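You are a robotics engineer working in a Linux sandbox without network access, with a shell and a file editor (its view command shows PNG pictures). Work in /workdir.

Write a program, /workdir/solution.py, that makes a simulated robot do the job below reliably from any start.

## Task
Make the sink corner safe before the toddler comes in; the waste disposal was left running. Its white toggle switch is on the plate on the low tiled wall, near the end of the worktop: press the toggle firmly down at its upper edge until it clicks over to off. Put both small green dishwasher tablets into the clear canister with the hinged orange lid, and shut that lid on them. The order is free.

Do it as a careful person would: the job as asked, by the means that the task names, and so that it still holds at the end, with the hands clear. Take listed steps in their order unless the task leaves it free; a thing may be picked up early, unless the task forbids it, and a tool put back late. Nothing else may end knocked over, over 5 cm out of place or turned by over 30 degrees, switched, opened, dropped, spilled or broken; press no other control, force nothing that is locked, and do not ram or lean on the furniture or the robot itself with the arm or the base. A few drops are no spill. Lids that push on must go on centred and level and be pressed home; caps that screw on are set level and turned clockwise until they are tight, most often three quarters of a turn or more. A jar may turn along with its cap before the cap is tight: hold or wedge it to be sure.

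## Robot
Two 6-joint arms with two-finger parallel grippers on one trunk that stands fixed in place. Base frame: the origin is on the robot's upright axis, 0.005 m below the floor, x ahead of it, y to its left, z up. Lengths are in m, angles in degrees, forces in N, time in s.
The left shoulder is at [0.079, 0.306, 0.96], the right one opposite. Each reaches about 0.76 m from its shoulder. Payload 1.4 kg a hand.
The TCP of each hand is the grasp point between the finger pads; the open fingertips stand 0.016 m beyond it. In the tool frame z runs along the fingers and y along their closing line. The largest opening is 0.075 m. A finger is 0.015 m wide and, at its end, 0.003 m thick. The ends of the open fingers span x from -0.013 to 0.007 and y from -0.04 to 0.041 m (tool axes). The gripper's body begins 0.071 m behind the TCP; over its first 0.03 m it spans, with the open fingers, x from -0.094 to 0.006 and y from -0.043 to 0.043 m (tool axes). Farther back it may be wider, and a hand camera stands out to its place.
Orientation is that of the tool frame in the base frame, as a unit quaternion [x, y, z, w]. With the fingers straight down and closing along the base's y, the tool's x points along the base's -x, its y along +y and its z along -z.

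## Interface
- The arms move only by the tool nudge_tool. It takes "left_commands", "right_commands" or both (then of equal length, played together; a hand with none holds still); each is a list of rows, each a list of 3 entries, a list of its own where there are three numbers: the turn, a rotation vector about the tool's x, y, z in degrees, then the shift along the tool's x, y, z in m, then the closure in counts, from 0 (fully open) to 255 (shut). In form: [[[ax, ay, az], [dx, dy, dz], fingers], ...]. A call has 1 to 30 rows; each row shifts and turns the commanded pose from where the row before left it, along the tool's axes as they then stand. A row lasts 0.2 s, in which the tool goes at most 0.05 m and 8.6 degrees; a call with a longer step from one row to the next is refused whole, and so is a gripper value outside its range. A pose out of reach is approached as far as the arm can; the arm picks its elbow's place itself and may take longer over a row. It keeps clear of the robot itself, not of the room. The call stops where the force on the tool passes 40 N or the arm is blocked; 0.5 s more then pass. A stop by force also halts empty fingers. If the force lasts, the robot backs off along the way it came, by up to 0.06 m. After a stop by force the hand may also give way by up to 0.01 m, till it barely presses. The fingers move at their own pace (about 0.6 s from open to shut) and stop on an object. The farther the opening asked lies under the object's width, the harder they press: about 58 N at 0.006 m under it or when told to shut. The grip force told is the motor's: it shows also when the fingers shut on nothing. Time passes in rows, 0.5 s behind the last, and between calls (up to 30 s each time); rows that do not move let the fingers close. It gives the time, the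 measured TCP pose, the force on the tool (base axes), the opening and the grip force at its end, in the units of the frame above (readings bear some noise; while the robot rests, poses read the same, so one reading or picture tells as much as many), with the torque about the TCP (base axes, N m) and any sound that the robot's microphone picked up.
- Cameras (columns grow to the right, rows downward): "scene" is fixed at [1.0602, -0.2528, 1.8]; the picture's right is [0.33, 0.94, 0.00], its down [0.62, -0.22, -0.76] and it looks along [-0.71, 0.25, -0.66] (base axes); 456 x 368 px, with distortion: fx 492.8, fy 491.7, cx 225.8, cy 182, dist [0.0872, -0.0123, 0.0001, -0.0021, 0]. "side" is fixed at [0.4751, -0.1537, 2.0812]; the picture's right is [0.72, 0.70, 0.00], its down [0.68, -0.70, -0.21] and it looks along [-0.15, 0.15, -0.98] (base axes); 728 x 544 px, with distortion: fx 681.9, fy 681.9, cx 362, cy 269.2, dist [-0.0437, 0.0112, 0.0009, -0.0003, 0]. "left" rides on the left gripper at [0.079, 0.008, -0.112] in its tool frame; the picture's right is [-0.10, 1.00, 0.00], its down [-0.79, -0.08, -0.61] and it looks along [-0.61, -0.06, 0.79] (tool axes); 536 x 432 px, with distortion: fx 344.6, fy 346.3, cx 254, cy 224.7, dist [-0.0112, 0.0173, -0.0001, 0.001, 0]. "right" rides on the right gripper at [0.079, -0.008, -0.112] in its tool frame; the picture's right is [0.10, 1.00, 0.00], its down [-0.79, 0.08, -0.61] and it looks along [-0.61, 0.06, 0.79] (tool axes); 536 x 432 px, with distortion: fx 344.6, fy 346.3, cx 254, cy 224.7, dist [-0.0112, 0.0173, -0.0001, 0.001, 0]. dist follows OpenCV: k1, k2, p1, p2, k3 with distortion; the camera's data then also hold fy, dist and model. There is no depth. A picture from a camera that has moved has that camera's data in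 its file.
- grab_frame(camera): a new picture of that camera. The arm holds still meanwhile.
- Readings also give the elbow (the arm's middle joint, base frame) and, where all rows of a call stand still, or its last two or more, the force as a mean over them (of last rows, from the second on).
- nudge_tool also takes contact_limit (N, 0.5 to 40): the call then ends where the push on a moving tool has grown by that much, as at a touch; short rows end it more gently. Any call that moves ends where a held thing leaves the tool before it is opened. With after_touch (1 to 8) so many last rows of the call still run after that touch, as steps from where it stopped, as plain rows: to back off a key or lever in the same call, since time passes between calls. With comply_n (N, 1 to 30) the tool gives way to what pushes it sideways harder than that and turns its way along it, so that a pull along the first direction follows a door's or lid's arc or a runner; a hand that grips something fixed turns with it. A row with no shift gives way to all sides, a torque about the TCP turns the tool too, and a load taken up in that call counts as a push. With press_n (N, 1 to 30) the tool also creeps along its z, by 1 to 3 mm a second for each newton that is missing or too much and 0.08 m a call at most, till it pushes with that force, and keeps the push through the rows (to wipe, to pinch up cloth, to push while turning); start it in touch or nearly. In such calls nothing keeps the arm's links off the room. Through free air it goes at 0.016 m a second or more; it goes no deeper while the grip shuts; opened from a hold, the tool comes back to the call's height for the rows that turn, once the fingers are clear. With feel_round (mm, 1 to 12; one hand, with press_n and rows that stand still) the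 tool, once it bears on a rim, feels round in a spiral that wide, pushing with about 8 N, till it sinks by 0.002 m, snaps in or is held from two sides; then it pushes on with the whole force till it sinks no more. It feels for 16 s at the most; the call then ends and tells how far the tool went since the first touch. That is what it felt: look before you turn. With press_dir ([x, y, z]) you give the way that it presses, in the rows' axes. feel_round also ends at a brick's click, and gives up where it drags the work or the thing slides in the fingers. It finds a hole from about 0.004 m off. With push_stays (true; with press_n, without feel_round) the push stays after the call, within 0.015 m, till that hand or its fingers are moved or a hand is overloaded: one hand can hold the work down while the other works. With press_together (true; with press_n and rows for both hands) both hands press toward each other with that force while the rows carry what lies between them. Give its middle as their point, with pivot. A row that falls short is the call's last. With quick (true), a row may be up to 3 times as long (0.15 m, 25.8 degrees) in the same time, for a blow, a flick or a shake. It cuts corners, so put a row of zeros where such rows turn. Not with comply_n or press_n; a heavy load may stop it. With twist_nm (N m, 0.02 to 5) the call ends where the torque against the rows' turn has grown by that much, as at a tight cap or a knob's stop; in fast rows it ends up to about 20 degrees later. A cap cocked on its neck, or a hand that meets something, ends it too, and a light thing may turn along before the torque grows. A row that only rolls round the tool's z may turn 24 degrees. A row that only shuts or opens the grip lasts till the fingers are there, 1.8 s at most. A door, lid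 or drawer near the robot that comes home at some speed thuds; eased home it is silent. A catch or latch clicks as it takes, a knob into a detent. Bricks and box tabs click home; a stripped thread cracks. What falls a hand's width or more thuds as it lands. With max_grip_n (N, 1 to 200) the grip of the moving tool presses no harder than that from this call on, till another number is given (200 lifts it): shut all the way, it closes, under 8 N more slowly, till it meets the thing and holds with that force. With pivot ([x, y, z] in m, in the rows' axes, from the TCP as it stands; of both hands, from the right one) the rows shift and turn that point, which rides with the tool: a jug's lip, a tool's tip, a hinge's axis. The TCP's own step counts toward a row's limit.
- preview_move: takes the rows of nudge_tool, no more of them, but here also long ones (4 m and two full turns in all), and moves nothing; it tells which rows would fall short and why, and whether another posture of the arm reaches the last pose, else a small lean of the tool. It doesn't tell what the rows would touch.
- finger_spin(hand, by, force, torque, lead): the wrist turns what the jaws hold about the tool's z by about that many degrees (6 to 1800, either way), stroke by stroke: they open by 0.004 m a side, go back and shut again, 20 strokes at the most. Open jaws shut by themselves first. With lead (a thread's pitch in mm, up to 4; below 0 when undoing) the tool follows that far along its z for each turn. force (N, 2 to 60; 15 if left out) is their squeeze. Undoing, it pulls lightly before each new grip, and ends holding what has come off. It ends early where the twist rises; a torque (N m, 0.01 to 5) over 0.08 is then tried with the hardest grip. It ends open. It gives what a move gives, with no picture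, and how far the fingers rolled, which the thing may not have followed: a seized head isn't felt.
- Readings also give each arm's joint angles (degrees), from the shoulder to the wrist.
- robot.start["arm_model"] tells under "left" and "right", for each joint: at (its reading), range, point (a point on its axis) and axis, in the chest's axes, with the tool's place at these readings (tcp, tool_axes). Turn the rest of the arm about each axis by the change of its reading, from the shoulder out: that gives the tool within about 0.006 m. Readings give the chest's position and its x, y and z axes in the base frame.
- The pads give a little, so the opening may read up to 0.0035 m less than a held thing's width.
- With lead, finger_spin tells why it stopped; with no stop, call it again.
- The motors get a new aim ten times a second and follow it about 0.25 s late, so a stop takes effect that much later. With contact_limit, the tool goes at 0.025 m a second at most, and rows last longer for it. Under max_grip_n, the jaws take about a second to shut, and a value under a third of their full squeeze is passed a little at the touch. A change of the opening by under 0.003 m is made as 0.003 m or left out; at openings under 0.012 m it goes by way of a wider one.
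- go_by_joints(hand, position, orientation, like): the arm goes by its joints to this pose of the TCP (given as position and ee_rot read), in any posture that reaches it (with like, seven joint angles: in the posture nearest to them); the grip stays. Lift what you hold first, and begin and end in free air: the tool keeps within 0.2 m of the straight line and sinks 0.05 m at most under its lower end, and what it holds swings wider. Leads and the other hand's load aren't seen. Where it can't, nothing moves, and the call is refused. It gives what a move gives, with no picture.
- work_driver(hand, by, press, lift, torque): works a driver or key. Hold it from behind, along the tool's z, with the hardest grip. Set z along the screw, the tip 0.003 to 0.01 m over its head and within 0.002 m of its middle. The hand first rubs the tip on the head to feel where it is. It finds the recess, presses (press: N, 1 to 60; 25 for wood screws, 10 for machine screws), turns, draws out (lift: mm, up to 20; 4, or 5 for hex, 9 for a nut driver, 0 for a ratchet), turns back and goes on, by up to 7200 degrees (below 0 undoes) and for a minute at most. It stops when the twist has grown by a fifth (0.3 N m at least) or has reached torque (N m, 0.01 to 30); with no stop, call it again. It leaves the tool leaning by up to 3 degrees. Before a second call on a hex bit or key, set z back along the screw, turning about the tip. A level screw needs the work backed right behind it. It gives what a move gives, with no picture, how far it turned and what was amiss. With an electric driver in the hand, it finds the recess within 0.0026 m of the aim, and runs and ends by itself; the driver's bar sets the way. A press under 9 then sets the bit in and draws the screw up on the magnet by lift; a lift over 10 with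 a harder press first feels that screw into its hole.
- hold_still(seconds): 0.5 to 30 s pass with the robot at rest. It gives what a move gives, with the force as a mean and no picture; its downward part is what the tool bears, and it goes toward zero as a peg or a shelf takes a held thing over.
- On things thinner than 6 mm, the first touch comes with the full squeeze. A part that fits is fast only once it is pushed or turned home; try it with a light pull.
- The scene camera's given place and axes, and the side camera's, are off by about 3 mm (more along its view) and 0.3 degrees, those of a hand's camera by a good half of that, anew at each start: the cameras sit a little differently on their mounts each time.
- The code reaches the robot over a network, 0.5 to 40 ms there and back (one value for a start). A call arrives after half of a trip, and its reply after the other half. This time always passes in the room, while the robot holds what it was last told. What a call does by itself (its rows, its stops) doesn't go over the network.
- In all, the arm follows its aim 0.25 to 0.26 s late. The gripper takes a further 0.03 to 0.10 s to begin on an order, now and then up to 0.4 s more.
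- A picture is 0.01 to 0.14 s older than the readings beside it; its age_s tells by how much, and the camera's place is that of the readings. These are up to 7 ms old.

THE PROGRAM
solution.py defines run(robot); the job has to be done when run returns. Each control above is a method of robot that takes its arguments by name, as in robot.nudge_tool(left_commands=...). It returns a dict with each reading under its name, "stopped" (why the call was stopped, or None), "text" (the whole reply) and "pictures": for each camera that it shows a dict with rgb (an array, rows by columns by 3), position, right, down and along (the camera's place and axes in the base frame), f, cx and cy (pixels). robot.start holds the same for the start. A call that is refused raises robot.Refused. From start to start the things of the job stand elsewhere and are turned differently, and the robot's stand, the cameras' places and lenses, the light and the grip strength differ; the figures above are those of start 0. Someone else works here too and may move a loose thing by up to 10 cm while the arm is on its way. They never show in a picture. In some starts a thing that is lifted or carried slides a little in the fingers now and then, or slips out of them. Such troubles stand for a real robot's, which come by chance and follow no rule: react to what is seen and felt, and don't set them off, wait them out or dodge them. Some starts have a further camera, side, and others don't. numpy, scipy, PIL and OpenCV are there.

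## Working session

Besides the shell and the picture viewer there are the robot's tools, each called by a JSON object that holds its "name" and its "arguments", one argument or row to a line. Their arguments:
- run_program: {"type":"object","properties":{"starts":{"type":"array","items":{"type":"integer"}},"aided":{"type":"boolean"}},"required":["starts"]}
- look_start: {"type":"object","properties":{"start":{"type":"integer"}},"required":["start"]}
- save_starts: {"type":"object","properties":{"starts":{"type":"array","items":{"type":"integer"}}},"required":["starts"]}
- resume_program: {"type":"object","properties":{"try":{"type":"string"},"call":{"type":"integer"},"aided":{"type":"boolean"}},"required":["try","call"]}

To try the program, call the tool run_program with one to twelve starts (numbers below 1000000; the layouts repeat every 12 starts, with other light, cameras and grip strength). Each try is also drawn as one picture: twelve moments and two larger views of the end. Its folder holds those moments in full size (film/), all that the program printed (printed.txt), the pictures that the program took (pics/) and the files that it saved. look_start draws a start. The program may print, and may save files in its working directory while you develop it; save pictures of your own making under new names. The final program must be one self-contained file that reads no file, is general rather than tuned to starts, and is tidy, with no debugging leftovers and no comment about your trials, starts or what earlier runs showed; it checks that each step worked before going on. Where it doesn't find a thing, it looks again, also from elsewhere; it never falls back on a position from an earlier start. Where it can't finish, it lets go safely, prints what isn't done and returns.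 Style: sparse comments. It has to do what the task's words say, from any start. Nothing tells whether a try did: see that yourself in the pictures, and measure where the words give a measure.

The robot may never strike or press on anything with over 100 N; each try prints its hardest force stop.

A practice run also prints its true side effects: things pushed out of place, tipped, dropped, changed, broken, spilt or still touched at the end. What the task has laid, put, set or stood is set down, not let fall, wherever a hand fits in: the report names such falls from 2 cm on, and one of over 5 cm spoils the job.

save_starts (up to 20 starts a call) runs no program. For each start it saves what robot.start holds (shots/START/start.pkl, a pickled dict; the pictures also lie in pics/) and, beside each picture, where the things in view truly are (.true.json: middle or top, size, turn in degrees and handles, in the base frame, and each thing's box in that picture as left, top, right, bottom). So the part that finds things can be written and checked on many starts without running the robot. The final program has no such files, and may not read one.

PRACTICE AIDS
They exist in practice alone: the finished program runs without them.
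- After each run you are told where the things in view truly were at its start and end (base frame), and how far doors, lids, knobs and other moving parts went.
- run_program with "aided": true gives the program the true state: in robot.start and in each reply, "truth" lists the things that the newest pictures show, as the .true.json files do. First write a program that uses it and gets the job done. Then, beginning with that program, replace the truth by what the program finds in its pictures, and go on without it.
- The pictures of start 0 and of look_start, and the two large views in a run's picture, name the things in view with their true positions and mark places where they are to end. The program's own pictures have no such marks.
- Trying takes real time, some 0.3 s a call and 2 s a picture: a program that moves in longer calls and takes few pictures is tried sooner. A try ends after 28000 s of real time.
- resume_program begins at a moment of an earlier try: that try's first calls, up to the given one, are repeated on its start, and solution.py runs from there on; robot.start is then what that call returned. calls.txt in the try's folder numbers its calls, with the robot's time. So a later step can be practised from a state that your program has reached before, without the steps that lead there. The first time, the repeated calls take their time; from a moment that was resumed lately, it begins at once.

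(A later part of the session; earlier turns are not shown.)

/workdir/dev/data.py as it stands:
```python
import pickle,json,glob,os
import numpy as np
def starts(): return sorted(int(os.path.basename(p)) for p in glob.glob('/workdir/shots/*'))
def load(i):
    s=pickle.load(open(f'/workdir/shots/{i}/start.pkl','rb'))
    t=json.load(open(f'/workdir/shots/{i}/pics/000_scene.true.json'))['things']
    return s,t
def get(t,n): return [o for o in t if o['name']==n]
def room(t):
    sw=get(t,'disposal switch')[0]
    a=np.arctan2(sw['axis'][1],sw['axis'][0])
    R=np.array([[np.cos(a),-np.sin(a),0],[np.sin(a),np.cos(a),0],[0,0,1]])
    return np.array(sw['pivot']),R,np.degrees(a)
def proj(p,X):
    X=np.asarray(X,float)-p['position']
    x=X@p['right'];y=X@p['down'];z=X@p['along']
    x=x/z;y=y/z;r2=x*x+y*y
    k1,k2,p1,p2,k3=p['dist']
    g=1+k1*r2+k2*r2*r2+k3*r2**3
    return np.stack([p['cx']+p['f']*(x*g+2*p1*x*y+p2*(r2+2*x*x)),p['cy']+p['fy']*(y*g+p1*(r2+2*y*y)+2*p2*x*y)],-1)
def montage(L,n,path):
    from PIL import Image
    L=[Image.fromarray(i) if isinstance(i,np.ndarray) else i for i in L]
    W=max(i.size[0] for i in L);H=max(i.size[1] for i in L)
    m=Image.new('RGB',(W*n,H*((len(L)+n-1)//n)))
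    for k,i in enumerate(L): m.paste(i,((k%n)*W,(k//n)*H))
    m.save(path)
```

```bash
cd /workdir && cat runs/017_start1200/notes.txt | cut -c1-220; echo; cat runs/017_start1205/notes.txt | cut -c1-200 | head -150
```

```text
  0     0   see room ok sup 215 sh 0.65 sur 0 [215.]
  0     0   see canister ok sup 74 sh 0.58 sur 0 [74.] at [-20, 298, -23] yaw 20 lid 100.0
  6    15 plan Park right 0.1 [-0.047, -1.099, 1.947, 0.924, -0.019, -0.006] [0.  0.1 0.  0.3]
  6    15 PRINT get_ready: no room for the right arm where it is to go
  9    18 PRINT get_ready: no room for the right arm where it is to go
 12    20 PRINT get_ready: no room for the right arm where it is to go
 15    23 PRINT get_ready: no room for the right arm where it is to go
 15    23 PRINT Not done: the waste disposal is not switched off
 15    23 PRINT Not done: the tablets are not both in the canister
 15    23 PRINT Not done: the lid is not shut

  0     0   see room ok sup 158 sh 0.65 sur 0 [158.]
  0     0   see canister ok sup 59 sh 0.55 sur 0 [59.] at [27, 217, -23] yaw 76 lid 100.0
  4    16 plan Park right 0.0 [0.183, -0.762, 2.01, 0.452, -0.105, 0.012] [0.  0.  0.  0.2]
 12    25   see canister ok sup 60 sh 0.55 sur 0 [60.] at [27, 217, -23] yaw 76 lid 100.0
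 18    34   grip left 75 75.0 
 19    34   see room ok sup 95 sh 0.74 sur 2 [95.]
 26    44   grip left 75 75.0 
 27    44   see room ok sup 104 sh 0.73 sur 4 [104.]
 38    61   grip right 75 75.0 
 39    61   see room ok sup 100 sh 0.72 sur 2 [100.]
 44    68   grip right 75 75.0 
 45    68   see room ok sup 124 sh 0.75 sur 1 [124.]
 45    68 plan Flick left 19.9 [1.491, -0.453, -0.836, 0.001] [1.  1.  0.  1.3 0.6 0.5 0. ]
 45    68 plan Flick right 0.5 [1.8, 0.476, -0.201, 0.006] [0.  0.6 0.  0.3 0.1 0.3 0. ]
 45    68 route right [63, 3] 28 13
 54    81   grip right 75 75.0 
 55    81   see room ok sup 51 sh 0.59 sur 3 [51.]
 55    81 toggle -0.25
 56    86   grip right 0 0.9 
 58    90   settled [-1, -1, 0] trim [-0.   0.4 -0.6 -0.3  0.1 -0.3]
 59    90   see room ok sup 28 sh 0.51 sur 1 [28.]
 59    90   settled [0, 1, 1] trim [-0.   0.4 -0.6 -0.3  0.1 -0.3]
 63    97 PRINT    heard 63 click
 66   104   grip right 75 74.7 
 67   104   see room ok sup 50 sh 0.56 sur 1 [50.]
 67   104 toggle 0.25
 69   104   see room ok sup 51 sh 0.57 sur 0 [51.]
 69   104   see canister ok sup 60 sh 0.55 sur 0 [60.  0.] at [28, 217, -23] yaw 76 lid 100.0
 69   104     tablet? scene [157, 493, -109] sup 24 sh 0.66 up 1
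 69   104     tablet? scene [70, 461, -109] sup 24 sh 0.67 up 1
 69   104     tablet? scene [157, 493, -109] sup 24 sh 0.66 up 1
 69   104     tablet? scene [70, 461, -109] sup 24 sh 0.66 up 1
 69   104 observed True loose [[70, 461, -109], [157, 493, -109]] stored []
 69   104 plan Deposit left 4.0 [2.301, 0.449, 0.757, -0.009, -0.023, 0.031, -0.217, 0.696] [0.9 1.  0.8 0.  0.  0.4 0.8 0.8 0.  0.2]
 69   104 plan Deposit right 0.7 [2.579, -0.356, -0.908, 0.003, -0.022, 0.015, -0.285, -0.213] [0.3 0.4 0.5 0.1 0.  0.2 0.4 0.2 0.  0.1]
 69   104 plan Grasp left 0.0 [-0.0, 0.46, -0.0, -0.0, 0.462] [0. 0. 0. 0. 0. 0. 0. 0. 0. 0. 0. 0. 0. 0. 0.]
 69   104 plan Grasp right 2.3 [0.126, 0.89, 0.174, -0.004, 0.89] [0.8 0.8 0.  0.  0.  0.2 0.3 0.7 0.4 0.3 0.  0.  0.2 0.4 0. ]
 69   104 plan Grasp left 0.1 [-0.057, 0.783, -0.028, -0.0, 0.778] [0.1 0.  0.  0.  0.  0.1 0.1 0.1 0.  0.2 0.  0.  0.1 0.  0. ]
 69   104 plan Grasp right 99.0
 80   128   grip left 56 55.5 
 82   130   settled [0, 1, 1] trim [-0.2  0.4  0.3  0.  -0.3 -0.1]
 84   130   see room NO sup 16 sh 0.87 sur 1 [16.]
 84   130   see canister ok sup 60 sh 0.56 sur 0 [60.  0.] at [28, 217, -23] yaw 76 lid 100.0
 84   130   see tablet ok sup 36 sh 0.61 sur 1 [36.] at [72, 462, -109] in tool [-1, 2, 81]
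 86   134   settled [-1, -1, -1] trim [ 0.1  0.4  0.7 -0.5  0.2  0.2]
 87   134   see tablet ok sup 28 sh 0.58 sur 0 [28.] at [73, 463, -109] in tool [-3, 2, 34]
 93   140   settled [2, -1, 2] trim [ 0.3  1.1  0.8  0.2  0.  -0.2]
 94   140   see tablet ok sup 27 sh 0.57 sur 0 [27.] at [74, 464, -109] in tool [1, 2, 14]
 95   143   grip left 0 25.4 
 97   147 plan Deposit left 3.5 [2.286, 0.452, 0.768, -0.011, -0.027, 0.028, -0.21, 0.723] [0.8 1.  0.7 0.  0.  0.5 0.8 0.7 0.  0.3]
 97   147 plan Deposit right 0.7 [2.58, -0.355, -0.906, 0.003, -0.022, 0.015, -0.285, -0.214] [0.3 0.4 0.5 0.1 0.  0.2 0.4 0.2 0.  0.1]
 97   147 plan SetDown left 0.1 [2.674, 0.001, 0.008, -0.107, 0.469] [0.  0.  0.  0.  0.  0.  0.3 0.  0.  0. ]
107   162   see room ok sup 29 sh 0.55 sur 2 [29.]
107   162   see canister ok sup 68 sh 0.53 sur 1 [60.  8.] at [28, 216, -23] yaw 76 lid 99.9
107   162 observed True loose [[157, 493, -109]] stored []
107   162   grip left 0 25.4 
107   162   settled [0, 0, -2] trim 0.0
109   166   settled [0, -1, 1] trim [-0.1  0.1  0.3 -0.3 -0.1  0. ]
111   170   grip left 38 38.4 
113   174   grip left 60 60.5 
115   174   see room ok sup 25 sh 0.58 sur 1 [25.]
115   174   see canister ok sup 60 sh 0.56 sur 0 [60.  0.] at [28, 216, -23] yaw 76 lid 100.0
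115   174     tablet? scene [157, 493, -109] sup 24 sh 0.66 up 1
115   174     tablet? scene [-114, 469, -109] sup 5 sh 0.64 up 1
115   174     tablet? scene [157, 493, -109] sup 24 sh 0.66 up 1
115   174     tablet? scene [37, 330, -105] sup 0 sh 0.00 up 1
115   174     tablet? left [-108, 473, -109] sup 37 sh 0.64 up 1
115   174     tablet? left [-108, 473, -109] sup 37 sh 0.64 up 1
115   174     tablet? left [-108, 473, -109] sup 37 sh 0.63 up 1
115   174 observed True loose [[-108, 473, -109], [157, 493, -109]] stored []
115   174 plan Deposit left 4.0 [2.318, 0.442, 0.765, -0.009, -0.023, 0.03, -0.217, 0.691] [1.  1.  0.8 0.  0.  0.4 0.8 0.8 0.  0.2]
115   174 plan Deposit right 0.7 [2.58, -0.353, -0.907, 0.003, -0.022, 0.015, -0.285, -0.216] [0.3 0.4 0.5 0.1 0.  0.2 0.4 0.2 0.  0.1]
115   174 plan Grasp left 0.0 [-3.141, 0.449, 0.0, -0.0, 0.448] [0. 0. 0. 0. 0. 0. 0. 0. 0. 0. 0. 0. 0. 0. 0.]
115   174 plan Grasp right 0.1 [-1.571, 0.488, -0.0, -0.0, 0.489] [0.  0.  0.  0.  0.  0.3 0.  0.  0.  0.  0.  0.  0.  0.  0. ]
115   174 plan Grasp left 0.1 [-0.05, 0.779, -0.04, -0.002, 0.738] [0.  0.  0.  0.  0.  0.1 0.1 0.2 0.2 0.2 0.  0.  0.1 0.  0. ]
115   174 plan Grasp right 99.0
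127   197   grip right 56 55.8 
127   197   settled [2, -2, 1] trim 0.0
129   197   see room ok sup 27 sh 0.75 sur 2 [27.]
129   197   see canister ok sup 42 sh 0.54 sur 0 [42.  0.] at [28, 217, -23] yaw 76 lid 100.0
129   197   see tablet ok sup 33 sh 0.63 sur 3 [33.] at [-103, 471, -108] in tool [-1, -3, 76]
131   202   settled [0, 0, 0] trim [ 0.   1.1 -0.7  0.2 -0.  -0.1]
132   202   see tablet ok sup 28 sh 0.62 sur 0 [28.] at [-103, 470, -108] in tool [1, 0, 32]
133   203   settled [0, -1, -1] trim [ 0.   1.1 -0.7  0.2 -0.  -0.1]
134   203   see tablet ok sup 27 sh 0.59 sur 0 [27.] at [-104, 469, -108] in tool [-1, 1, 11]
135   206   grip right 0 35.3 
137   210 plan Deposit right 0.9 [2.558, -0.376, -0.924, 0.004, -0.019, 0.013, -0.25, -0.201] [0.1 0.5 0.7 0.  0.  0.3 0.3 0.1 0.  0.1]
137   210 route right [35, 13] 28 40
152   230   see room NO sup 14 sh 0.58 sur 1 [14.]
152   230   see canister ok sup 64 sh 0.47 sur 8 [56.  8.] at [29, 214, -24] yaw 76 lid 99.8
152   230 observed True loose [[157, 493, -109]] stored []
152   230   grip right 0 35.3 
155   233   settled [-1, 0, -1] trim [-1.   0.6  0.3 -1.2  0.2 -0.3]
160   240   settled [0, 0, 0] trim [ 0.5 -1.  -0.3  0.1 -0.2  0.3]
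162   245   grip right 48 48.4 
164   252   grip right 60 60.5 
166   252   see room NO sup 23 sh 0.88 sur 1 [23.]
166   252   see canister ok sup 64 sh 0.49 sur 3 [58.  6.] at [29, 215, -24] yaw 76 lid 99.8
166   252     tablet? scene [157, 493, -109] sup 24 sh 0.66 up 1
166   252     tablet? scene [40, 206, -101] sup 18 sh 0.61 up 1
166   252     tablet? scene [157, 493, -109] sup 24 sh 0.66 up 1
166   252     tablet? scene [43, 206, -101] sup 14 sh 0.42 up 1
166   252     tablet? right [41, 213, -101] sup 11 sh 0.65 up 1
166   252 observed True loose [[157, 493, -109]] stored [[40, 206, -101]]
166   252 plan Deposit left 4.0 [2.297, 0.451, 0.768, -0.009, -0.022, 0.031, -0.208, 0.688] [0.9 1.  0.8 0.  0.2 0.5 0.9 0.8 0.  0.2]
166   252 plan Deposit right 1.0 [2.555, -0.333, -0.793, 0.007, -0.022, 0.022, -0.277, -0.306] [0.2 0.2 0.4 0.  0.4 0.2 0.6 0.5 0.  0.1]
166   252 plan Grasp left 0.1 [-0.061, 0.784, -0.029, -0.0, 0.79] [0.1 0.  0.  0.  0.  0.1 0.1 0.1 0.  0.2 0.  0.  0.1 0.  0. ]
166   252 plan Grasp right 99.0
179   277   grip left 56 56.4 
180   278   settled [-1, 0, 2] trim [-0.2  0.5 -0.4  0.3 -0.4 -0.2]
182   278   see room NO sup 13 sh 0.84 sur 0 [13.]
182   278   see canister ok sup 60 sh 0.57 sur 0 [60.  0.] at [29, 216, -24] yaw 76 lid 99.9
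182   278   see tablet ok sup 31 sh 0.65 sur 1 [31.] at [160, 494, -109] in tool [-1, 3, 82]
184   282   settled [0, -1, 1] trim [ 0.1  0.8 -0.6 -0.3  0.3  0.2]
185   282   see tablet ok sup 28 sh 0.59 sur 0 [28.] at [162, 496, -109] in tool [-1, 4, 36]
191   288   settled [2, -1, 3] trim [-0.   1.2  0.2  0.8  0.3 -0.4]
192   288   see tablet ok sup 21 sh 0.57 sur 0 [21.] at [162, 495, -109] in tool [4, 1, 13]
193   291   grip left 0 25.4 
195   296 plan Deposit left 3.3 [2.255, 0.462, 0.778, -0.008, -0.029, 0.029, -0.222, 0.662] [0.7 1.  0.7 0.  0.1 0.4 0.8 0.7 0.  0.2]
195   296 plan Deposit right 1.0 [2.555, -0.333, -0.791, 0.007, -0.022, 0.022, -0.278, -0.313] [0.2 0.2 0.3 0.1 0.4 0.2 0.6 0.5 0.  0.1]
195   296 plan SetDown left 0.1 [2.355, -0.108, -0.14, -0.107, 0.469] [0.  0.  0.  0.  0.  0.  0.3 0.  0.  0. ]
209   315   see room NO sup 21 sh 0.40 sur 1 [21.]
209   315   see canister ok sup 82 sh 0.53 sur 0 [60. 22.] at [29, 216, -24] yaw 76 lid 100.0
209   315 observed True loose [] stored [[40, 207, -101]]
209   315   grip left 0 25.4 
210   316   settled [0, 0, -1] trim [-0.2 -0.4  0.3  0.1 -0.   0.2]
212   320   settled [-1, 1, 0] trim [-0.3  0.2  0.3 -0.4 -0.2 -0.2]
214   324   grip left 40 40.3 
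216   328   grip left 60 60.5 
218   328   see room NO sup 21 sh 0.51 sur 5 [21.]
218   328   see canister ok sup 72 sh 0.55 sur 0 [60. 12.] at [29, 216, -24] yaw 76 lid 100.0
218   328     tablet? scene [40, 206, -101] sup 18 sh 0.60 up 1
218   328     tablet? scene [-115, 450, -109] sup 0 sh 0.00 up 1
218   328     tablet? scene [-57, 370, -105] sup 0 sh 0.00 up 1
218   328     tablet? scene [40, 206, -101] sup 18 sh 0.60 up 1
218   328     tablet? left [-108, 471, -109] sup 31 sh 0.55 up 1
218   328 observed True loose [[-108, 471, -109]] stored [[40, 206, -101]]
218   328 plan Deposit left 4.0 [2.296, 0.451, 0.767, -0.009, -0.022, 0.032, -0.224, 0.651] [0.9 1.  0.8 0.  0.2 0.5 0.9 0.8 0.  0.2]
218   328 plan Deposit right 1.0 [2.559, -0.331, -0.811, 0.007, -0.022, 0.022, -0.277, -0.307] [0.2 0.2 0.4 0.1 0.4 0.2 0.6 0.5 0.  0.1]
218   328 plan Grasp left 0.0 [3.14, 0.432, -0.0, -0.0, 0.412] [0. 0. 0. 0. 0. 0. 0. 0. 0. 0. 0. 0. 0. 0. 0.]
218   328 plan Grasp right 0.1 [-1.571, 0.503, -0.0, -0.0, 0.512] [0.  0.  0.  0.  0.  0.3 0.  0.  0.  0.  0.  0.  0.  0.  0. ]
229   347   grip right 56 56.4 
231   349   settled [-1, 0, -1] trim [-0.1  1.  -0.5  0.3 -0.1 -0.2]
233   349   see room NO sup 22 sh 0.89 sur 0 [22.]
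233   349   see canister ok sup 35 sh 0.53 sur 0 [35.  0.] at [29, 216, -24] yaw 76 lid 100.0
233   349   see tablet ok sup 33 sh 0.63 sur 1 [33.] at [-107, 469, -109] in tool [-2, -4, 72]
235   353   settled [1, -1, -1] trim [-0.   0.7  0.3 -0.6 -0.1  0.2]
236   353   see tablet ok sup 28 sh 0.63 sur 0 [28.] at [-108, 470, -109] in tool [-3, 4, 33]
237   355   settled [0, -1, 1] trim [-0.   0.7  0.3 -0.6 -0.1  0.2]
238   355   see tablet ok sup 27 sh 0.60 sur 0 [27.] at [-108, 470, -109] in tool [-1, 0, 13]
```

View /workdir/runs/017_start1205/film.png

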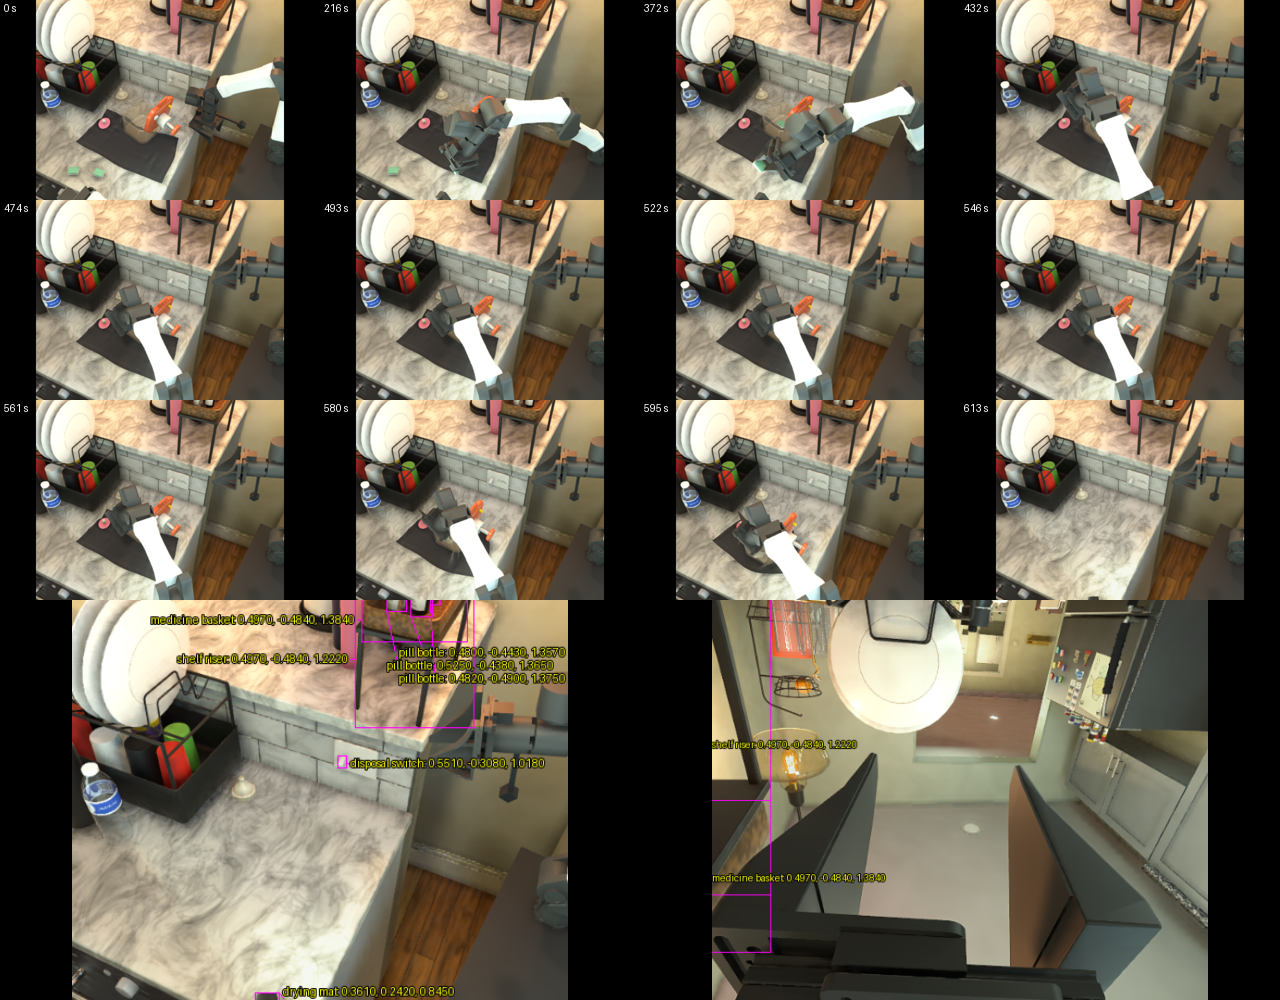

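```bash
cd /workdir && cat runs/017_start1205/notes.txt | cut -c1-200 | sed -n '151,215p'; echo ...; cat runs/017_start1205/notes.txt | cut -c1-200 | tail -42
```

```text
239   357   grip right 0 35.3 
241   362 plan Deposit right 1.2 [2.531, -0.325, -0.754, 0.008, -0.021, 0.022, -0.257, -0.344] [0.1 0.3 0.6 0.  0.5 0.2 0.6 0.4 0.  0.1]
241   362 route right [34, 17] 28 40
260   386   see room NO sup 12 sh 0.59 sur 0 [12.]
260   386   see canister ok sup 65 sh 0.50 sur 1 [58.  7.] at [29, 215, -25] yaw 76 lid 99.8
260   386 observed True loose [] stored [[40, 205, -101]]
260   386   grip right 0 35.3 
261   387   settled [-1, 1, 1] trim [-0.4 -0.6  0.3 -0.5  0.2  0.4]
267   395   settled [0, 1, 2] trim [ 0.2 -0.2 -0.1  0.1 -0.4  0.1]
269   400   grip right 48 48.4 
271   406   grip right 60 60.5 
273   406   see room NO sup 18 sh 0.88 sur 0 [18.]
273   406   see canister ok sup 62 sh 0.49 sur 1 [57.  5.] at [29, 215, -24] yaw 76 lid 99.8
273   406     tablet? scene [40, 205, -101] sup 18 sh 0.60 up 1
273   406     tablet? scene [63, 237, -95] sup 18 sh 0.50 up 0
273   406     tablet? scene [-42, 167, -108] sup 4 sh 0.26 up 1
273   406     tablet? right [39, 209, -101] sup 19 sh 0.62 up 1
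273   406     tablet? right [86, 276, -101] sup 14 sh 0.44 up -1
273   406     tablet? right [37, 204, -96] sup 15 sh 0.34 up 0
273   406 observed True loose [[86, 276, -101]] stored [[52, 220, -101], [39, 209, -101]]
273   406 plan Deposit left 4.1 [2.272, 0.415, 0.789, -0.008, -0.031, 0.032, -0.272, 0.519] [0.8 1.  0.8 0.  0.1 0.5 0.9 0.9 0.  0.2]
273   406 plan Deposit right 1.1 [2.549, -0.341, -0.788, 0.008, -0.022, 0.023, -0.274, -0.308] [0.2 0.2 0.3 0.  0.4 0.2 0.6 0.5 0.  0.1]
273   406 plan Grasp left 3.3 [-2.808, 0.742, -0.105, 0.002, 0.455] [1.  0.  0.  1.  0.  0.3 0.7 0.4 0.1 0.2 0.2 0.  0.  0.2 0. ]
273   406 plan Grasp right 28.4 [-1.262, 0.931, -0.035, 0.003, 0.961] [0.5 1.  0.  1.5 0.  0.5 0.6 0.1 0.3 0.3 0.  0.  0.2 0.  0. ]
290   436   grip left 56 55.5 
294   440   settled [0, 0, -2] trim [-0.3  0.6 -1.5  0.8 -0.5 -0.3]
296   440   see room NO sup 3 sh 0.60 sur 0 [3.]
296   440   see canister ok sup 38 sh 0.53 sur 1 [36.  2.] at [30, 215, -24] yaw 76 lid 99.9
296   440   see tablet NO sup 0 sh 0.01 sur 0 [0.] at [-108, 471, -109] in tool [195, 133, -96]
296   440   grip left 56 55.5 
297   442 PRINT store_tablets: the tablet does not lie as expected
299   442   see room NO sup 0 sh 0.00 sur 0 [0.]
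299   442   see canister ok sup 36 sh 0.51 sur 0 [35.  2.] at [30, 215, -24] yaw 76 lid 99.9
299   442     tablet? scene [-185, 384, -109] sup 0 sh 0.00 up 1
299   442     tablet? scene [-42, 165, -108] sup 1 sh 0.23 up 1
299   442     tablet? scene [-149, 441, -109] sup 2 sh 0.24 up 1
299   442     tablet? left [40, 204, -102] sup 8 sh 0.22 up 1
299   442 observed True loose [[86, 276, -101]] stored [[52, 220, -101], [39, 209, -101]]
299   442 plan Deposit left 4.1 [2.269, 0.414, 0.784, -0.008, -0.031, 0.033, -0.269, 0.532] [0.8 1.  0.8 0.  0.1 0.5 0.9 0.9 0.  0.2]
299   442 plan Deposit right 1.1 [2.549, -0.34, -0.791, 0.008, -0.022, 0.023, -0.277, -0.313] [0.2 0.2 0.3 0.1 0.4 0.2 0.6 0.5 0.  0.1]
299   442 plan Grasp left 2.8 [3.435, 0.758, -0.078, 0.006, 0.448] [1.  0.  0.  1.  0.  0.3 0.6 0.3 0.5 0.2 0.2 0.  0.  0.1 0. ]
299   442 plan Grasp right 28.8 [-1.251, 0.934, -0.055, 0.004, 0.959] [0.4 1.  0.  1.5 0.  0.5 0.6 0.2 0.3 0.3 0.  0.  0.2 0.1 0. ]
302   449   grip left 56 55.5 
304   451   settled [0, -1, 2] trim [-0.   1.5 -1.9  0.9  0.1  0.3]
306   451   see room NO sup 8 sh 0.69 sur 1 [8.]
306   451   see canister ok sup 37 sh 0.50 sur 1 [36.  1.] at [30, 215, -24] yaw 76 lid 99.9
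306   451   see tablet NO sup 0 sh 0.00 sur 1 [0.] at [-108, 471, -109] in tool [205, 124, -101]
306   451   grip left 56 55.5 
307   453 PRINT store_tablets: the tablet does not lie as expected
309   453   see room NO sup 9 sh 0.75 sur 2 [9.]
309   453   see canister ok sup 38 sh 0.52 sur 0 [37.  1.] at [29, 216, -24] yaw 76 lid 99.9
309   453     tablet? scene [-185, 380, -109] sup 0 sh 0.00 up 1
309   453     tablet? scene [-42, 167, -108] sup 2 sh 0.27 up 1
309   453     tablet? scene [-145, 442, -98] sup 0 sh 0.24 up 0
309   453 observed True loose [[86, 276, -101]] stored [[51, 221, -101], [39, 209, -101]]
309   453 plan Deposit left 4.1 [2.295, 0.451, 0.764, -0.009, -0.022, 0.032, -0.216, 0.671] [0.9 1.  0.8 0.  0.2 0.5 0.9 0.8 0.  0.2]
309   453 plan Deposit right 1.1 [2.55, -0.339, -0.789, 0.008, -0.022, 0.023, -0.275, -0.316] [0.2 0.2 0.3 0.1 0.4 0.2 0.6 0.5 0.  0.1]
309   453 plan Grasp left 2.8 [-2.848, 0.756, -0.082, 0.005, 0.464] [1.  0.  0.  1.  0.  0.3 0.6 0.3 0.4 0.2 0.2 0.  0.  0.1 0. ]
309   453 plan Grasp right 29.3 [-1.253, 0.933, -0.063, 0.004, 0.936] [0.3 0.9 0.  1.5 0.  0.5 0.6 0.3 0.3 0.3 0.  0.  0.2 0.1 0. ]
312   460   grip left 56 55.5 
313   461   settled [0, 1, 0] trim [-0.2 -0.   0.7 -0.4 -0.3  0.1]
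315   461   see room NO sup 10 sh 0.77 sur 2 [10.]
315   461   see canister ok sup 38 sh 0.54 sur 0 [37.  1.] at [29, 216, -24] yaw 76 lid 99.9
315   461   see tablet NO sup 1 sh 0.02 sur 0 [1.] at [-108, 471, -109] in tool [203, 123, -100]
315   461   grip left 56 55.5 
...
407   560   see room NO sup 12 sh 0.79 sur 1 [12.]
407   560   see canister ok sup 39 sh 0.54 sur 0 [38.  1.] at [28, 218, -24] yaw 76 lid 100.0
407   560   see tablet NO sup 1 sh 0.02 sur 0 [1.] at [-108, 471, -109] in tool [204, 120, -103]
407   560   grip left 56 55.5 
408   562 PRINT store_tablets: the tablet does not lie as expected
408   562 plan Swing left 0.0 [1.518, -0.008, -1.843, 1.685, 0.171, -1.814, 0.047, 0.065, 0.568] [0.  0.  0.  0.1 0.  0.  0.  0.  0.  0. ]
408   562 plan Swing right 0.0 [1.957, -0.131, 0.053, 2.206, -0.384, 0.311, -0.003, 0.137, 0.61] [0.  0.  0.  0.  0.  0.  0.  0.1 0.  0.1]
409   568   grip left 0 4.3 
410   568   see canister ok sup 29 sh 0.54 sur 0 [29.] at [25, 236, -23] yaw 73 lid 100.0
410   568 PRINT shut_lid: the canister has moved
410   568 plan Swing left 0.0 [1.471, 0.091, -1.812, 1.615, 0.257, -1.859, 0.047, 0.065, 0.581] [0.  0.  0.  0.1 0.  0.  0.  0.  0.  0. ]
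410   568 plan Swing right 0.0 [2.183, -0.273, -1.467, 2.354, -0.447, -1.345, -0.003, 0.136, 0.594] [0. 0. 0. 0. 0. 0. 0. 0. 0. 0.]
410   568   grip left 0 4.3 
410   568 route left [-7, 16] 15 8
413   578 PRINT shut_lid: something is in the left arm's way
413   578 plan Swing left 0.0 [2.079, 0.285, -1.958, 1.972, 0.403, -1.84, 0.046, 0.064, 0.589] [0.  0.  0.  0.1 0.  0.  0.  0.  0.  0. ]
413   578 plan Swing right 0.0 [2.205, -0.323, -1.017, 2.311, -0.428, -1.113, -0.003, 0.136, 0.6] [0. 0. 0. 0. 0. 0. 0. 0. 0. 0.]
413   578   grip left 0 4.3 
414   578   see canister ok sup 27 sh 0.52 sur 1 [27.] at [39, 271, -23] yaw 85 lid 99.7
414   578 PRINT shut_lid: the canister has moved
414   578 plan Swing left 0.0 [1.423, -0.088, -1.551, 1.621, 0.154, -1.677, 0.047, 0.066, 0.562] [0.  0.  0.  0.1 0.  0.  0.  0.  0.  0.1]
414   578 plan Swing right 0.0 [1.87, -0.266, 0.168, 2.057, -0.517, 0.404, -0.004, 0.138, 0.628] [0.  0.  0.  0.  0.  0.  0.1 0.1 0.1 0.1]
414   578   grip left 0 4.3 
414   578 route left [3, 17] 15 11
417   586   see canister ok sup 31 sh 0.51 sur 0 [31.] at [76, 341, -23] yaw 98 lid 99.8
417   586 PRINT shut_lid: the canister has moved
417   586 plan Swing left 0.0 [1.768, 0.504, 1.016, 1.869, 0.872, 0.961, 0.003, 0.137, 0.587] [0.  0.  0.  0.  0.  0.  0.  0.1 0.  0.1]
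417   586 plan Swing right 0.0 [1.365, -0.431, 0.878, 1.537, -0.722, 0.716, -0.047, 0.068, 0.532] [0.  0.  0.  0.1 0.  0.  0.  0.  0.  0.1]
417   586   grip left 0 4.3 
420   593 PRINT shut_lid: something is in the left arm's way
420   593 plan Swing left 0.0 [1.901, 0.527, 0.974, 2.047, 0.691, 0.99, 0.004, 0.137, 0.592] [0.  0.  0.  0.  0.  0.  0.  0.1 0.  0. ]
420   593 plan Swing right 0.0 [1.406, -0.297, 1.719, 1.557, -0.479, 1.722, -0.047, 0.066, 0.603] [0.  0.  0.  0.1 0.  0.  0.  0.  0.  0. ]
420   593   grip left 0 4.3 
421   593   see canister NO sup 0 sh 0.00 sur 0 [0.] at [76, 341, -23] yaw 98 lid 99.8
421   593 PRINT shut_lid: the canister has moved
424   600 PRINT park: something is in the left arm's way
427   604 PRINT park: something is in the left arm's way
429   608 PRINT    heard 429 thud, thud, thud
430   610 PRINT park: something is in the left arm's way
432   613 PRINT park: something is in the left arm's way
432   613 PRINT Not done: the tablets are not both in the canister
432   613 PRINT Not done: the lid is not shut
```

```bash
cd /workdir && grep -n "toggle" runs/017_*/notes.txt | cut -c1-120; sed -n '1,45p' runs/017_start1202/notes.txt | cut -c1-180; grep -n -B8 -A4 "out of reach" runs/017_start1202/notes.txt | cut -c1-200; grep -n -B8 -A4 "did not get" runs/017_start1201/notes.txt | cut -c1-220; cat dev/rd.py dev/dry.py dev/t_start.py
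```

```text
runs/017_start1201/notes.txt:16: 57    84 toggle -0.32
runs/017_start1201/notes.txt:24: 72   118 toggle 0.29
runs/017_start1202/notes.txt:16: 59    95 toggle -0.18
runs/017_start1202/notes.txt:21: 76   129 PRINT push_toggle: the right arm did not get there: stopped in row 5 (right ha
runs/017_start1202/notes.txt:24: 80   137 toggle -0.25
runs/017_start1202/notes.txt:25: 80   137 PRINT switch_off: the toggle did not click over
runs/017_start1202/notes.txt:30: 83   141 toggle -0.20
runs/017_start1202/notes.txt:38:109   195 toggle 0.23
runs/017_start1203/notes.txt:17: 51    81 toggle -0.17
runs/017_start1203/notes.txt:25: 69   111 toggle 0.13
runs/017_start1204/notes.txt:17: 51    81 toggle -0.21
runs/017_start1204/notes.txt:25: 73   117 toggle 0.20
runs/017_start1205/notes.txt:18: 55    81 toggle -0.25
runs/017_start1205/notes.txt:26: 67   104 toggle 0.25
runs/017_start47/notes.txt:16: 52    80 toggle -0.33
runs/017_start47/notes.txt:24: 69   112 toggle 0.23
  0     0   see room ok sup 223 sh 0.63 sur 0 [223.]
  0     0   see canister ok sup 73 sh 0.54 sur 0 [73.] at [29, 324, -23] yaw 353 lid 100.0
  8    22   see canister ok sup 73 sh 0.54 sur 0 [73.] at [29, 324, -23] yaw 353 lid 100.0
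 15    34   grip left 75 74.9 
 16    34   see room ok sup 109 sh 0.69 sur 2 [109.]
 31    54   grip left 75 74.9 
 32    54   see room ok sup 133 sh 0.78 sur 3 [133.]
 43    74   grip right 75 74.9 
 44    74   see room ok sup 133 sh 0.76 sur 1 [133.]
 49    82   grip right 75 74.9 
 50    82   see room ok sup 127 sh 0.80 sur 1 [127.]
 50    82 plan Flick left 99.0
 50    82 plan Flick right 0.0 [1.874, -0.128, -1.083, 0.006] [0.  0.  0.1 0.  0.1 0.2 0. ]
 58    95   grip right 75 74.9 
 59    95   see room ok sup 41 sh 0.58 sur 2 [41.]
 59    95 toggle -0.18
 60   100   grip right 0 0.0 
 62   105   settled [0, 0, 1] trim [ 0.2  0.9 -0.9  1.   0.3  0.1]
 63   105   see room NO sup 15 sh 0.49 sur 2 [15.]
 63   105   settled [0, 0, 1] trim [ 0.2  0.9 -0.9  1.   0.3  0.1]
 76   129 PRINT push_toggle: the right arm did not get there: stopped in row 5 (right hand): the arm was blocked (hand on something outside); the commanded pose is now the measured
 79   137   grip right 75 74.9 
 80   137   see room ok sup 37 sh 0.52 sur 2 [37.]
 80   137 toggle -0.25
 80   137 PRINT switch_off: the toggle did not click over
 80   137 plan Flick left 99.0
 80   137 plan Flick right 0.1 [1.863, -0.131, -1.07, 0.006] [0.  0.  0.1 0.  0.1 0.2 0. ]
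 82   141   grip right 75 74.9 
 83   141   see room ok sup 37 sh 0.52 sur 0 [37.]
 83   141 toggle -0.20
 84   146   grip right 0 0.0 
 90   155   settled [1, 1, -1] trim [ 0.2 -2.8  3.  -5.1 -0.  -0.9]
 91   155   see room NO sup 15 sh 0.48 sur 2 [15.]
 91   155   settled [1, 1, -1] trim [ 0.2 -2.8  3.  -5.1 -0.  -0.9]
104   178 PRINT    heard 104 click
108   195   grip right 75 74.6 
109   195   see room ok sup 42 sh 0.58 sur 0 [42.]
109   195 toggle 0.23
111   195   see room ok sup 42 sh 0.58 sur 0 [42.]
111   195   see canister ok sup 73 sh 0.55 sur 0 [73.  0.] at [30, 324, -22] yaw 353 lid 100.0
111   195     tablet? scene [7, 448, -109] sup 33 sh 0.57 up 1
111   195     tablet? scene [213, 521, -109] sup 21 sh 0.56 up 1
111   195     tablet? scene [7, 448, -108] sup 33 sh 0.57 up 1
111   195 observed True loose [[7, 448, -108], [213, 521, -109]] stored []
111   195 plan Deposit left 99.0
54-130   223   see canister ok sup 68 sh 0.53 sur 0 [68.  0.] at [30, 324, -22] yaw 353 lid 100.0
55-133   229   settled [0, -1, 2] trim [-0.4  0.4  3.1 -6.4  1.2 -3.6]
56-140   236   settled [1, 3, 5] trim [-1.3  0.9  4.1 -4.3  0.3 -3. ]
57-147   242   settled [1, 3, 5] trim [-1.3  2.   3.9 -1.8  2.5 -3.2]
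58-154   248   settled [0, 2, 4] trim [-1.6  2.5  4.   0.6  2.6 -3.1]
59-157   253   grip right 0 25.3 
60-159   257 plan Deposit right 0.6 [2.509, -0.014, -0.241, 0.005, -0.012, 0.012, -0.418, -0.313] [0.1 0.4 0.4 0.  0.  0.5 0.3 0.1 0.  0.2]
61-159   257 route right [2, 27] 28 40
62:161   262 PRINT store_tablets: the right arm did not get there: out of reach
63-161   262 plan Deposit right 0.6 [2.501, -0.056, -0.249, 0.005, -0.01, 0.012, -0.404, -0.283] [0.  0.4 0.4 0.  0.  0.4 0.3 0.1 0.  0.2]
64-161   262 route right [30, 28] 28 40
65-178   284   see room ok sup 25 sh 0.71 sur 0 [25.]
66-178   284   see canister ok sup 86 sh 0.52 sur 2 [72. 14.] at [29, 323, -23] yaw 353 lid 99.9
43- 89   145   settled [1, -1, 1] trim [-0.1  0.1  0.5 -0.5 -0.1 -0.3]
44- 90   145   see tablet ok sup 28 sh 0.50 sur 2 [28.] at [71, 464, -109] in tool [-4, -1, 37]
45- 96   152   settled [-3, -1, 4] trim [ 0.4  2.2  1.4 -4.1 -0.3  0.1]
46- 97   152   see tablet ok sup 27 sh 0.56 sur 1 [27.] at [73, 462, -109] in tool [-5, 0, 17]
47-103   158   settled [-5, -1, 4] trim [ 1.2  4.8  1.7 -9.2 -0.5  0.8]
48-104   158   see tablet ok sup 28 sh 0.58 sur 0 [28.] at [74, 462, -109] in tool [-5, 0, 18]
49-110   164   settled [-6, -1, 0] trim [  1.3   6.3   2.8 -15.4  -1.6   2.1]
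50-113   167   grip left 56 55.7 
51:114   170 PRINT store_tablets: the left arm did not get there: stopped in row 1 (left hand): the force on the tool passed its limit at 42 N (the readings are from after the stop); the commanded pose is now the measure
52-116   170   see room NO sup 20 sh 0.62 sur 2 [20.]
53-116   170   see canister ok sup 38 sh 0.60 sur 0 [38.  0.] at [-71, 279, -22] yaw 267 lid 100.0
54-116   170     tablet? scene [-80, 528, -108] sup 33 sh 0.56 up 1
55-116   170     tablet? scene [80, 479, -108] sup 12 sh 0.49 up 1
import pickle,sys
L=pickle.load(open(f'/workdir/runs/{sys.argv[1]}/log.pkl','rb'))
for k in range(int(sys.argv[2]),int(sys.argv[3])+1):
    n,kw,r=L[k]
    if n!='nudge_tool': continue
    h=[x for x in kw if x.endswith('commands')][0].split('_')[0]
    print(k,r['t'],h,len(kw[h+'_commands']),r[h+'_position'],r[h+'_joint angles'],r[h+'_wrist_force'],r[h+'_width'],(r['stopped'] or '')[:int(sys.argv[4]) if len(sys.argv)>4 else 30],{a:b for a,b in r.items() if a not in L[0][2] and 'mean' not in a and 'allow' not in a})
import sys;sys.path.insert(0,'/workdir');sys.path.insert(0,'/workdir/dev')
from core0 import *
import data
s,t=data.load(4);A=Arm('right')
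c=get(t,'vacuum canister')[0];H=place(get(t,'vacuum canister lid')[0]['pivot'],turn(2,np.radians(c['yaw'])))
def pt(a,n,u=.12):
    a=np.radians(a);return apply(H,[.03,-u*np.cos(a)+n*np.sin(a),u*np.sin(a)+n*np.cos(a)])
def T(a,n):
    f=a/100;az=np.radians(50+35*f);pi=np.radians(45-45*f)
    return place(pt(a,n),frame([np.cos(az)*np.cos(pi),np.sin(az)*np.cos(pi),-np.sin(pi)],[-.3,0,-1]))@place([0,0,-.016])
T0=T(100,.05);T1=place([-.01,-.07,0])@T0
print(np.degrees(A.ik(np.array([T1,T0,T(75,.016),T(50,.016),T(0,.016)]))).round())
from sol import *
import data,time,sys
np.set_printoptions(precision=1,suppress=True,linewidth=200)
_b=World.believe
def b(s,f,*a): s.last=f;return _b(s,f,*a)
World.believe=b
_f=World.fit_tablet
def ft(s,*a): f=_f(s,*a);s.tf.append(f);return f
World.fit_tablet=ft
def one(a):
    i,cams=a
    s,t=data.load(i);o,R,yaw=data.room(t)
    arms={h:Arm(h,s) for h in('left','right')};w=World(arms);V=[View(c,s['pictures'][c],arms) for c in cams];w.tf=[]
    t0=time.time();f=w.find_room(V);ok=w.believe(f,30,.3);t1=time.time()
    e=np.r_[(w['room'][:3]-o)*1e3,w['room'][3]/DEG-yaw]
    ok2=w.see_canister(V,[WIDE_OPEN]);g=w.last;c=data.get(t,'vacuum canister')[0];T=w.where(CANISTER);t2=time.time()
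    e2=np.r_[(apply(T,[0,0,-.044])-c['centre'])*1e3,wrap(np.arctan2(T[1,0],T[0,0])-c['yaw']*DEG)/DEG]
    w.see_tablets(V)
    e3=[]
    for tb in data.get(t,'dishwasher tablet'):
        P=[w.where(ROOM)@x.place for x in w.tablets]
        e3.append(min([(norm(at(T)-tb['centre'])*1e3,abs(wrap(np.arctan2(T[1,0],T[0,0])-tb['yaw']*DEG,np.pi)/DEG),T[2,2]) for T in P],default=(99,99,0)))
    e3=np.array(e3)
    if not(ok and ok2) or norm(e[:3])>22 or abs(e[3])>1.5 or norm(e2[:3])>22 or abs(e2[3])>8 or len(w.tablets)!=2 or e3.max()>15 or e3[:,2].min()<.9: print(i,cams,ok,e,'%.0f %.2f'%(f.support,f.share),ok2,e2,'%.0f %.2f'%(g.support,g.share),len(w.tablets),e3.ravel(),['%.0f %.2f'%(x.support,x.share) for x in w.tf],flush=True)
    return np.r_[e,f.support,100*f.share,f.surprise,e2,g.support,100*g.share,g.surprise,e3.max(0)[:2],100*sorted([0,0]+[f.share for f in w.tf])[-2*len(V)],100*sorted([0]*5+[f.share for f in w.tf])[-2*len(V)-1],min(unit(at(inv(w.where(ROOM))@V[0].pose)-x.spot)[2]*100 for x in w.tablets),t1-t0,t2-t1,time.time()-t2]
if __name__=='__main__':
    from multiprocessing import Pool
    r=np.array(Pool(2).map(one,[(i,sys.argv[1].split(',')) for i in data.starts()[:int(sys.argv[2])]]))
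    print(np.array([r.min(0),np.median(r,0),r.std(0),r.max(0)]))
```

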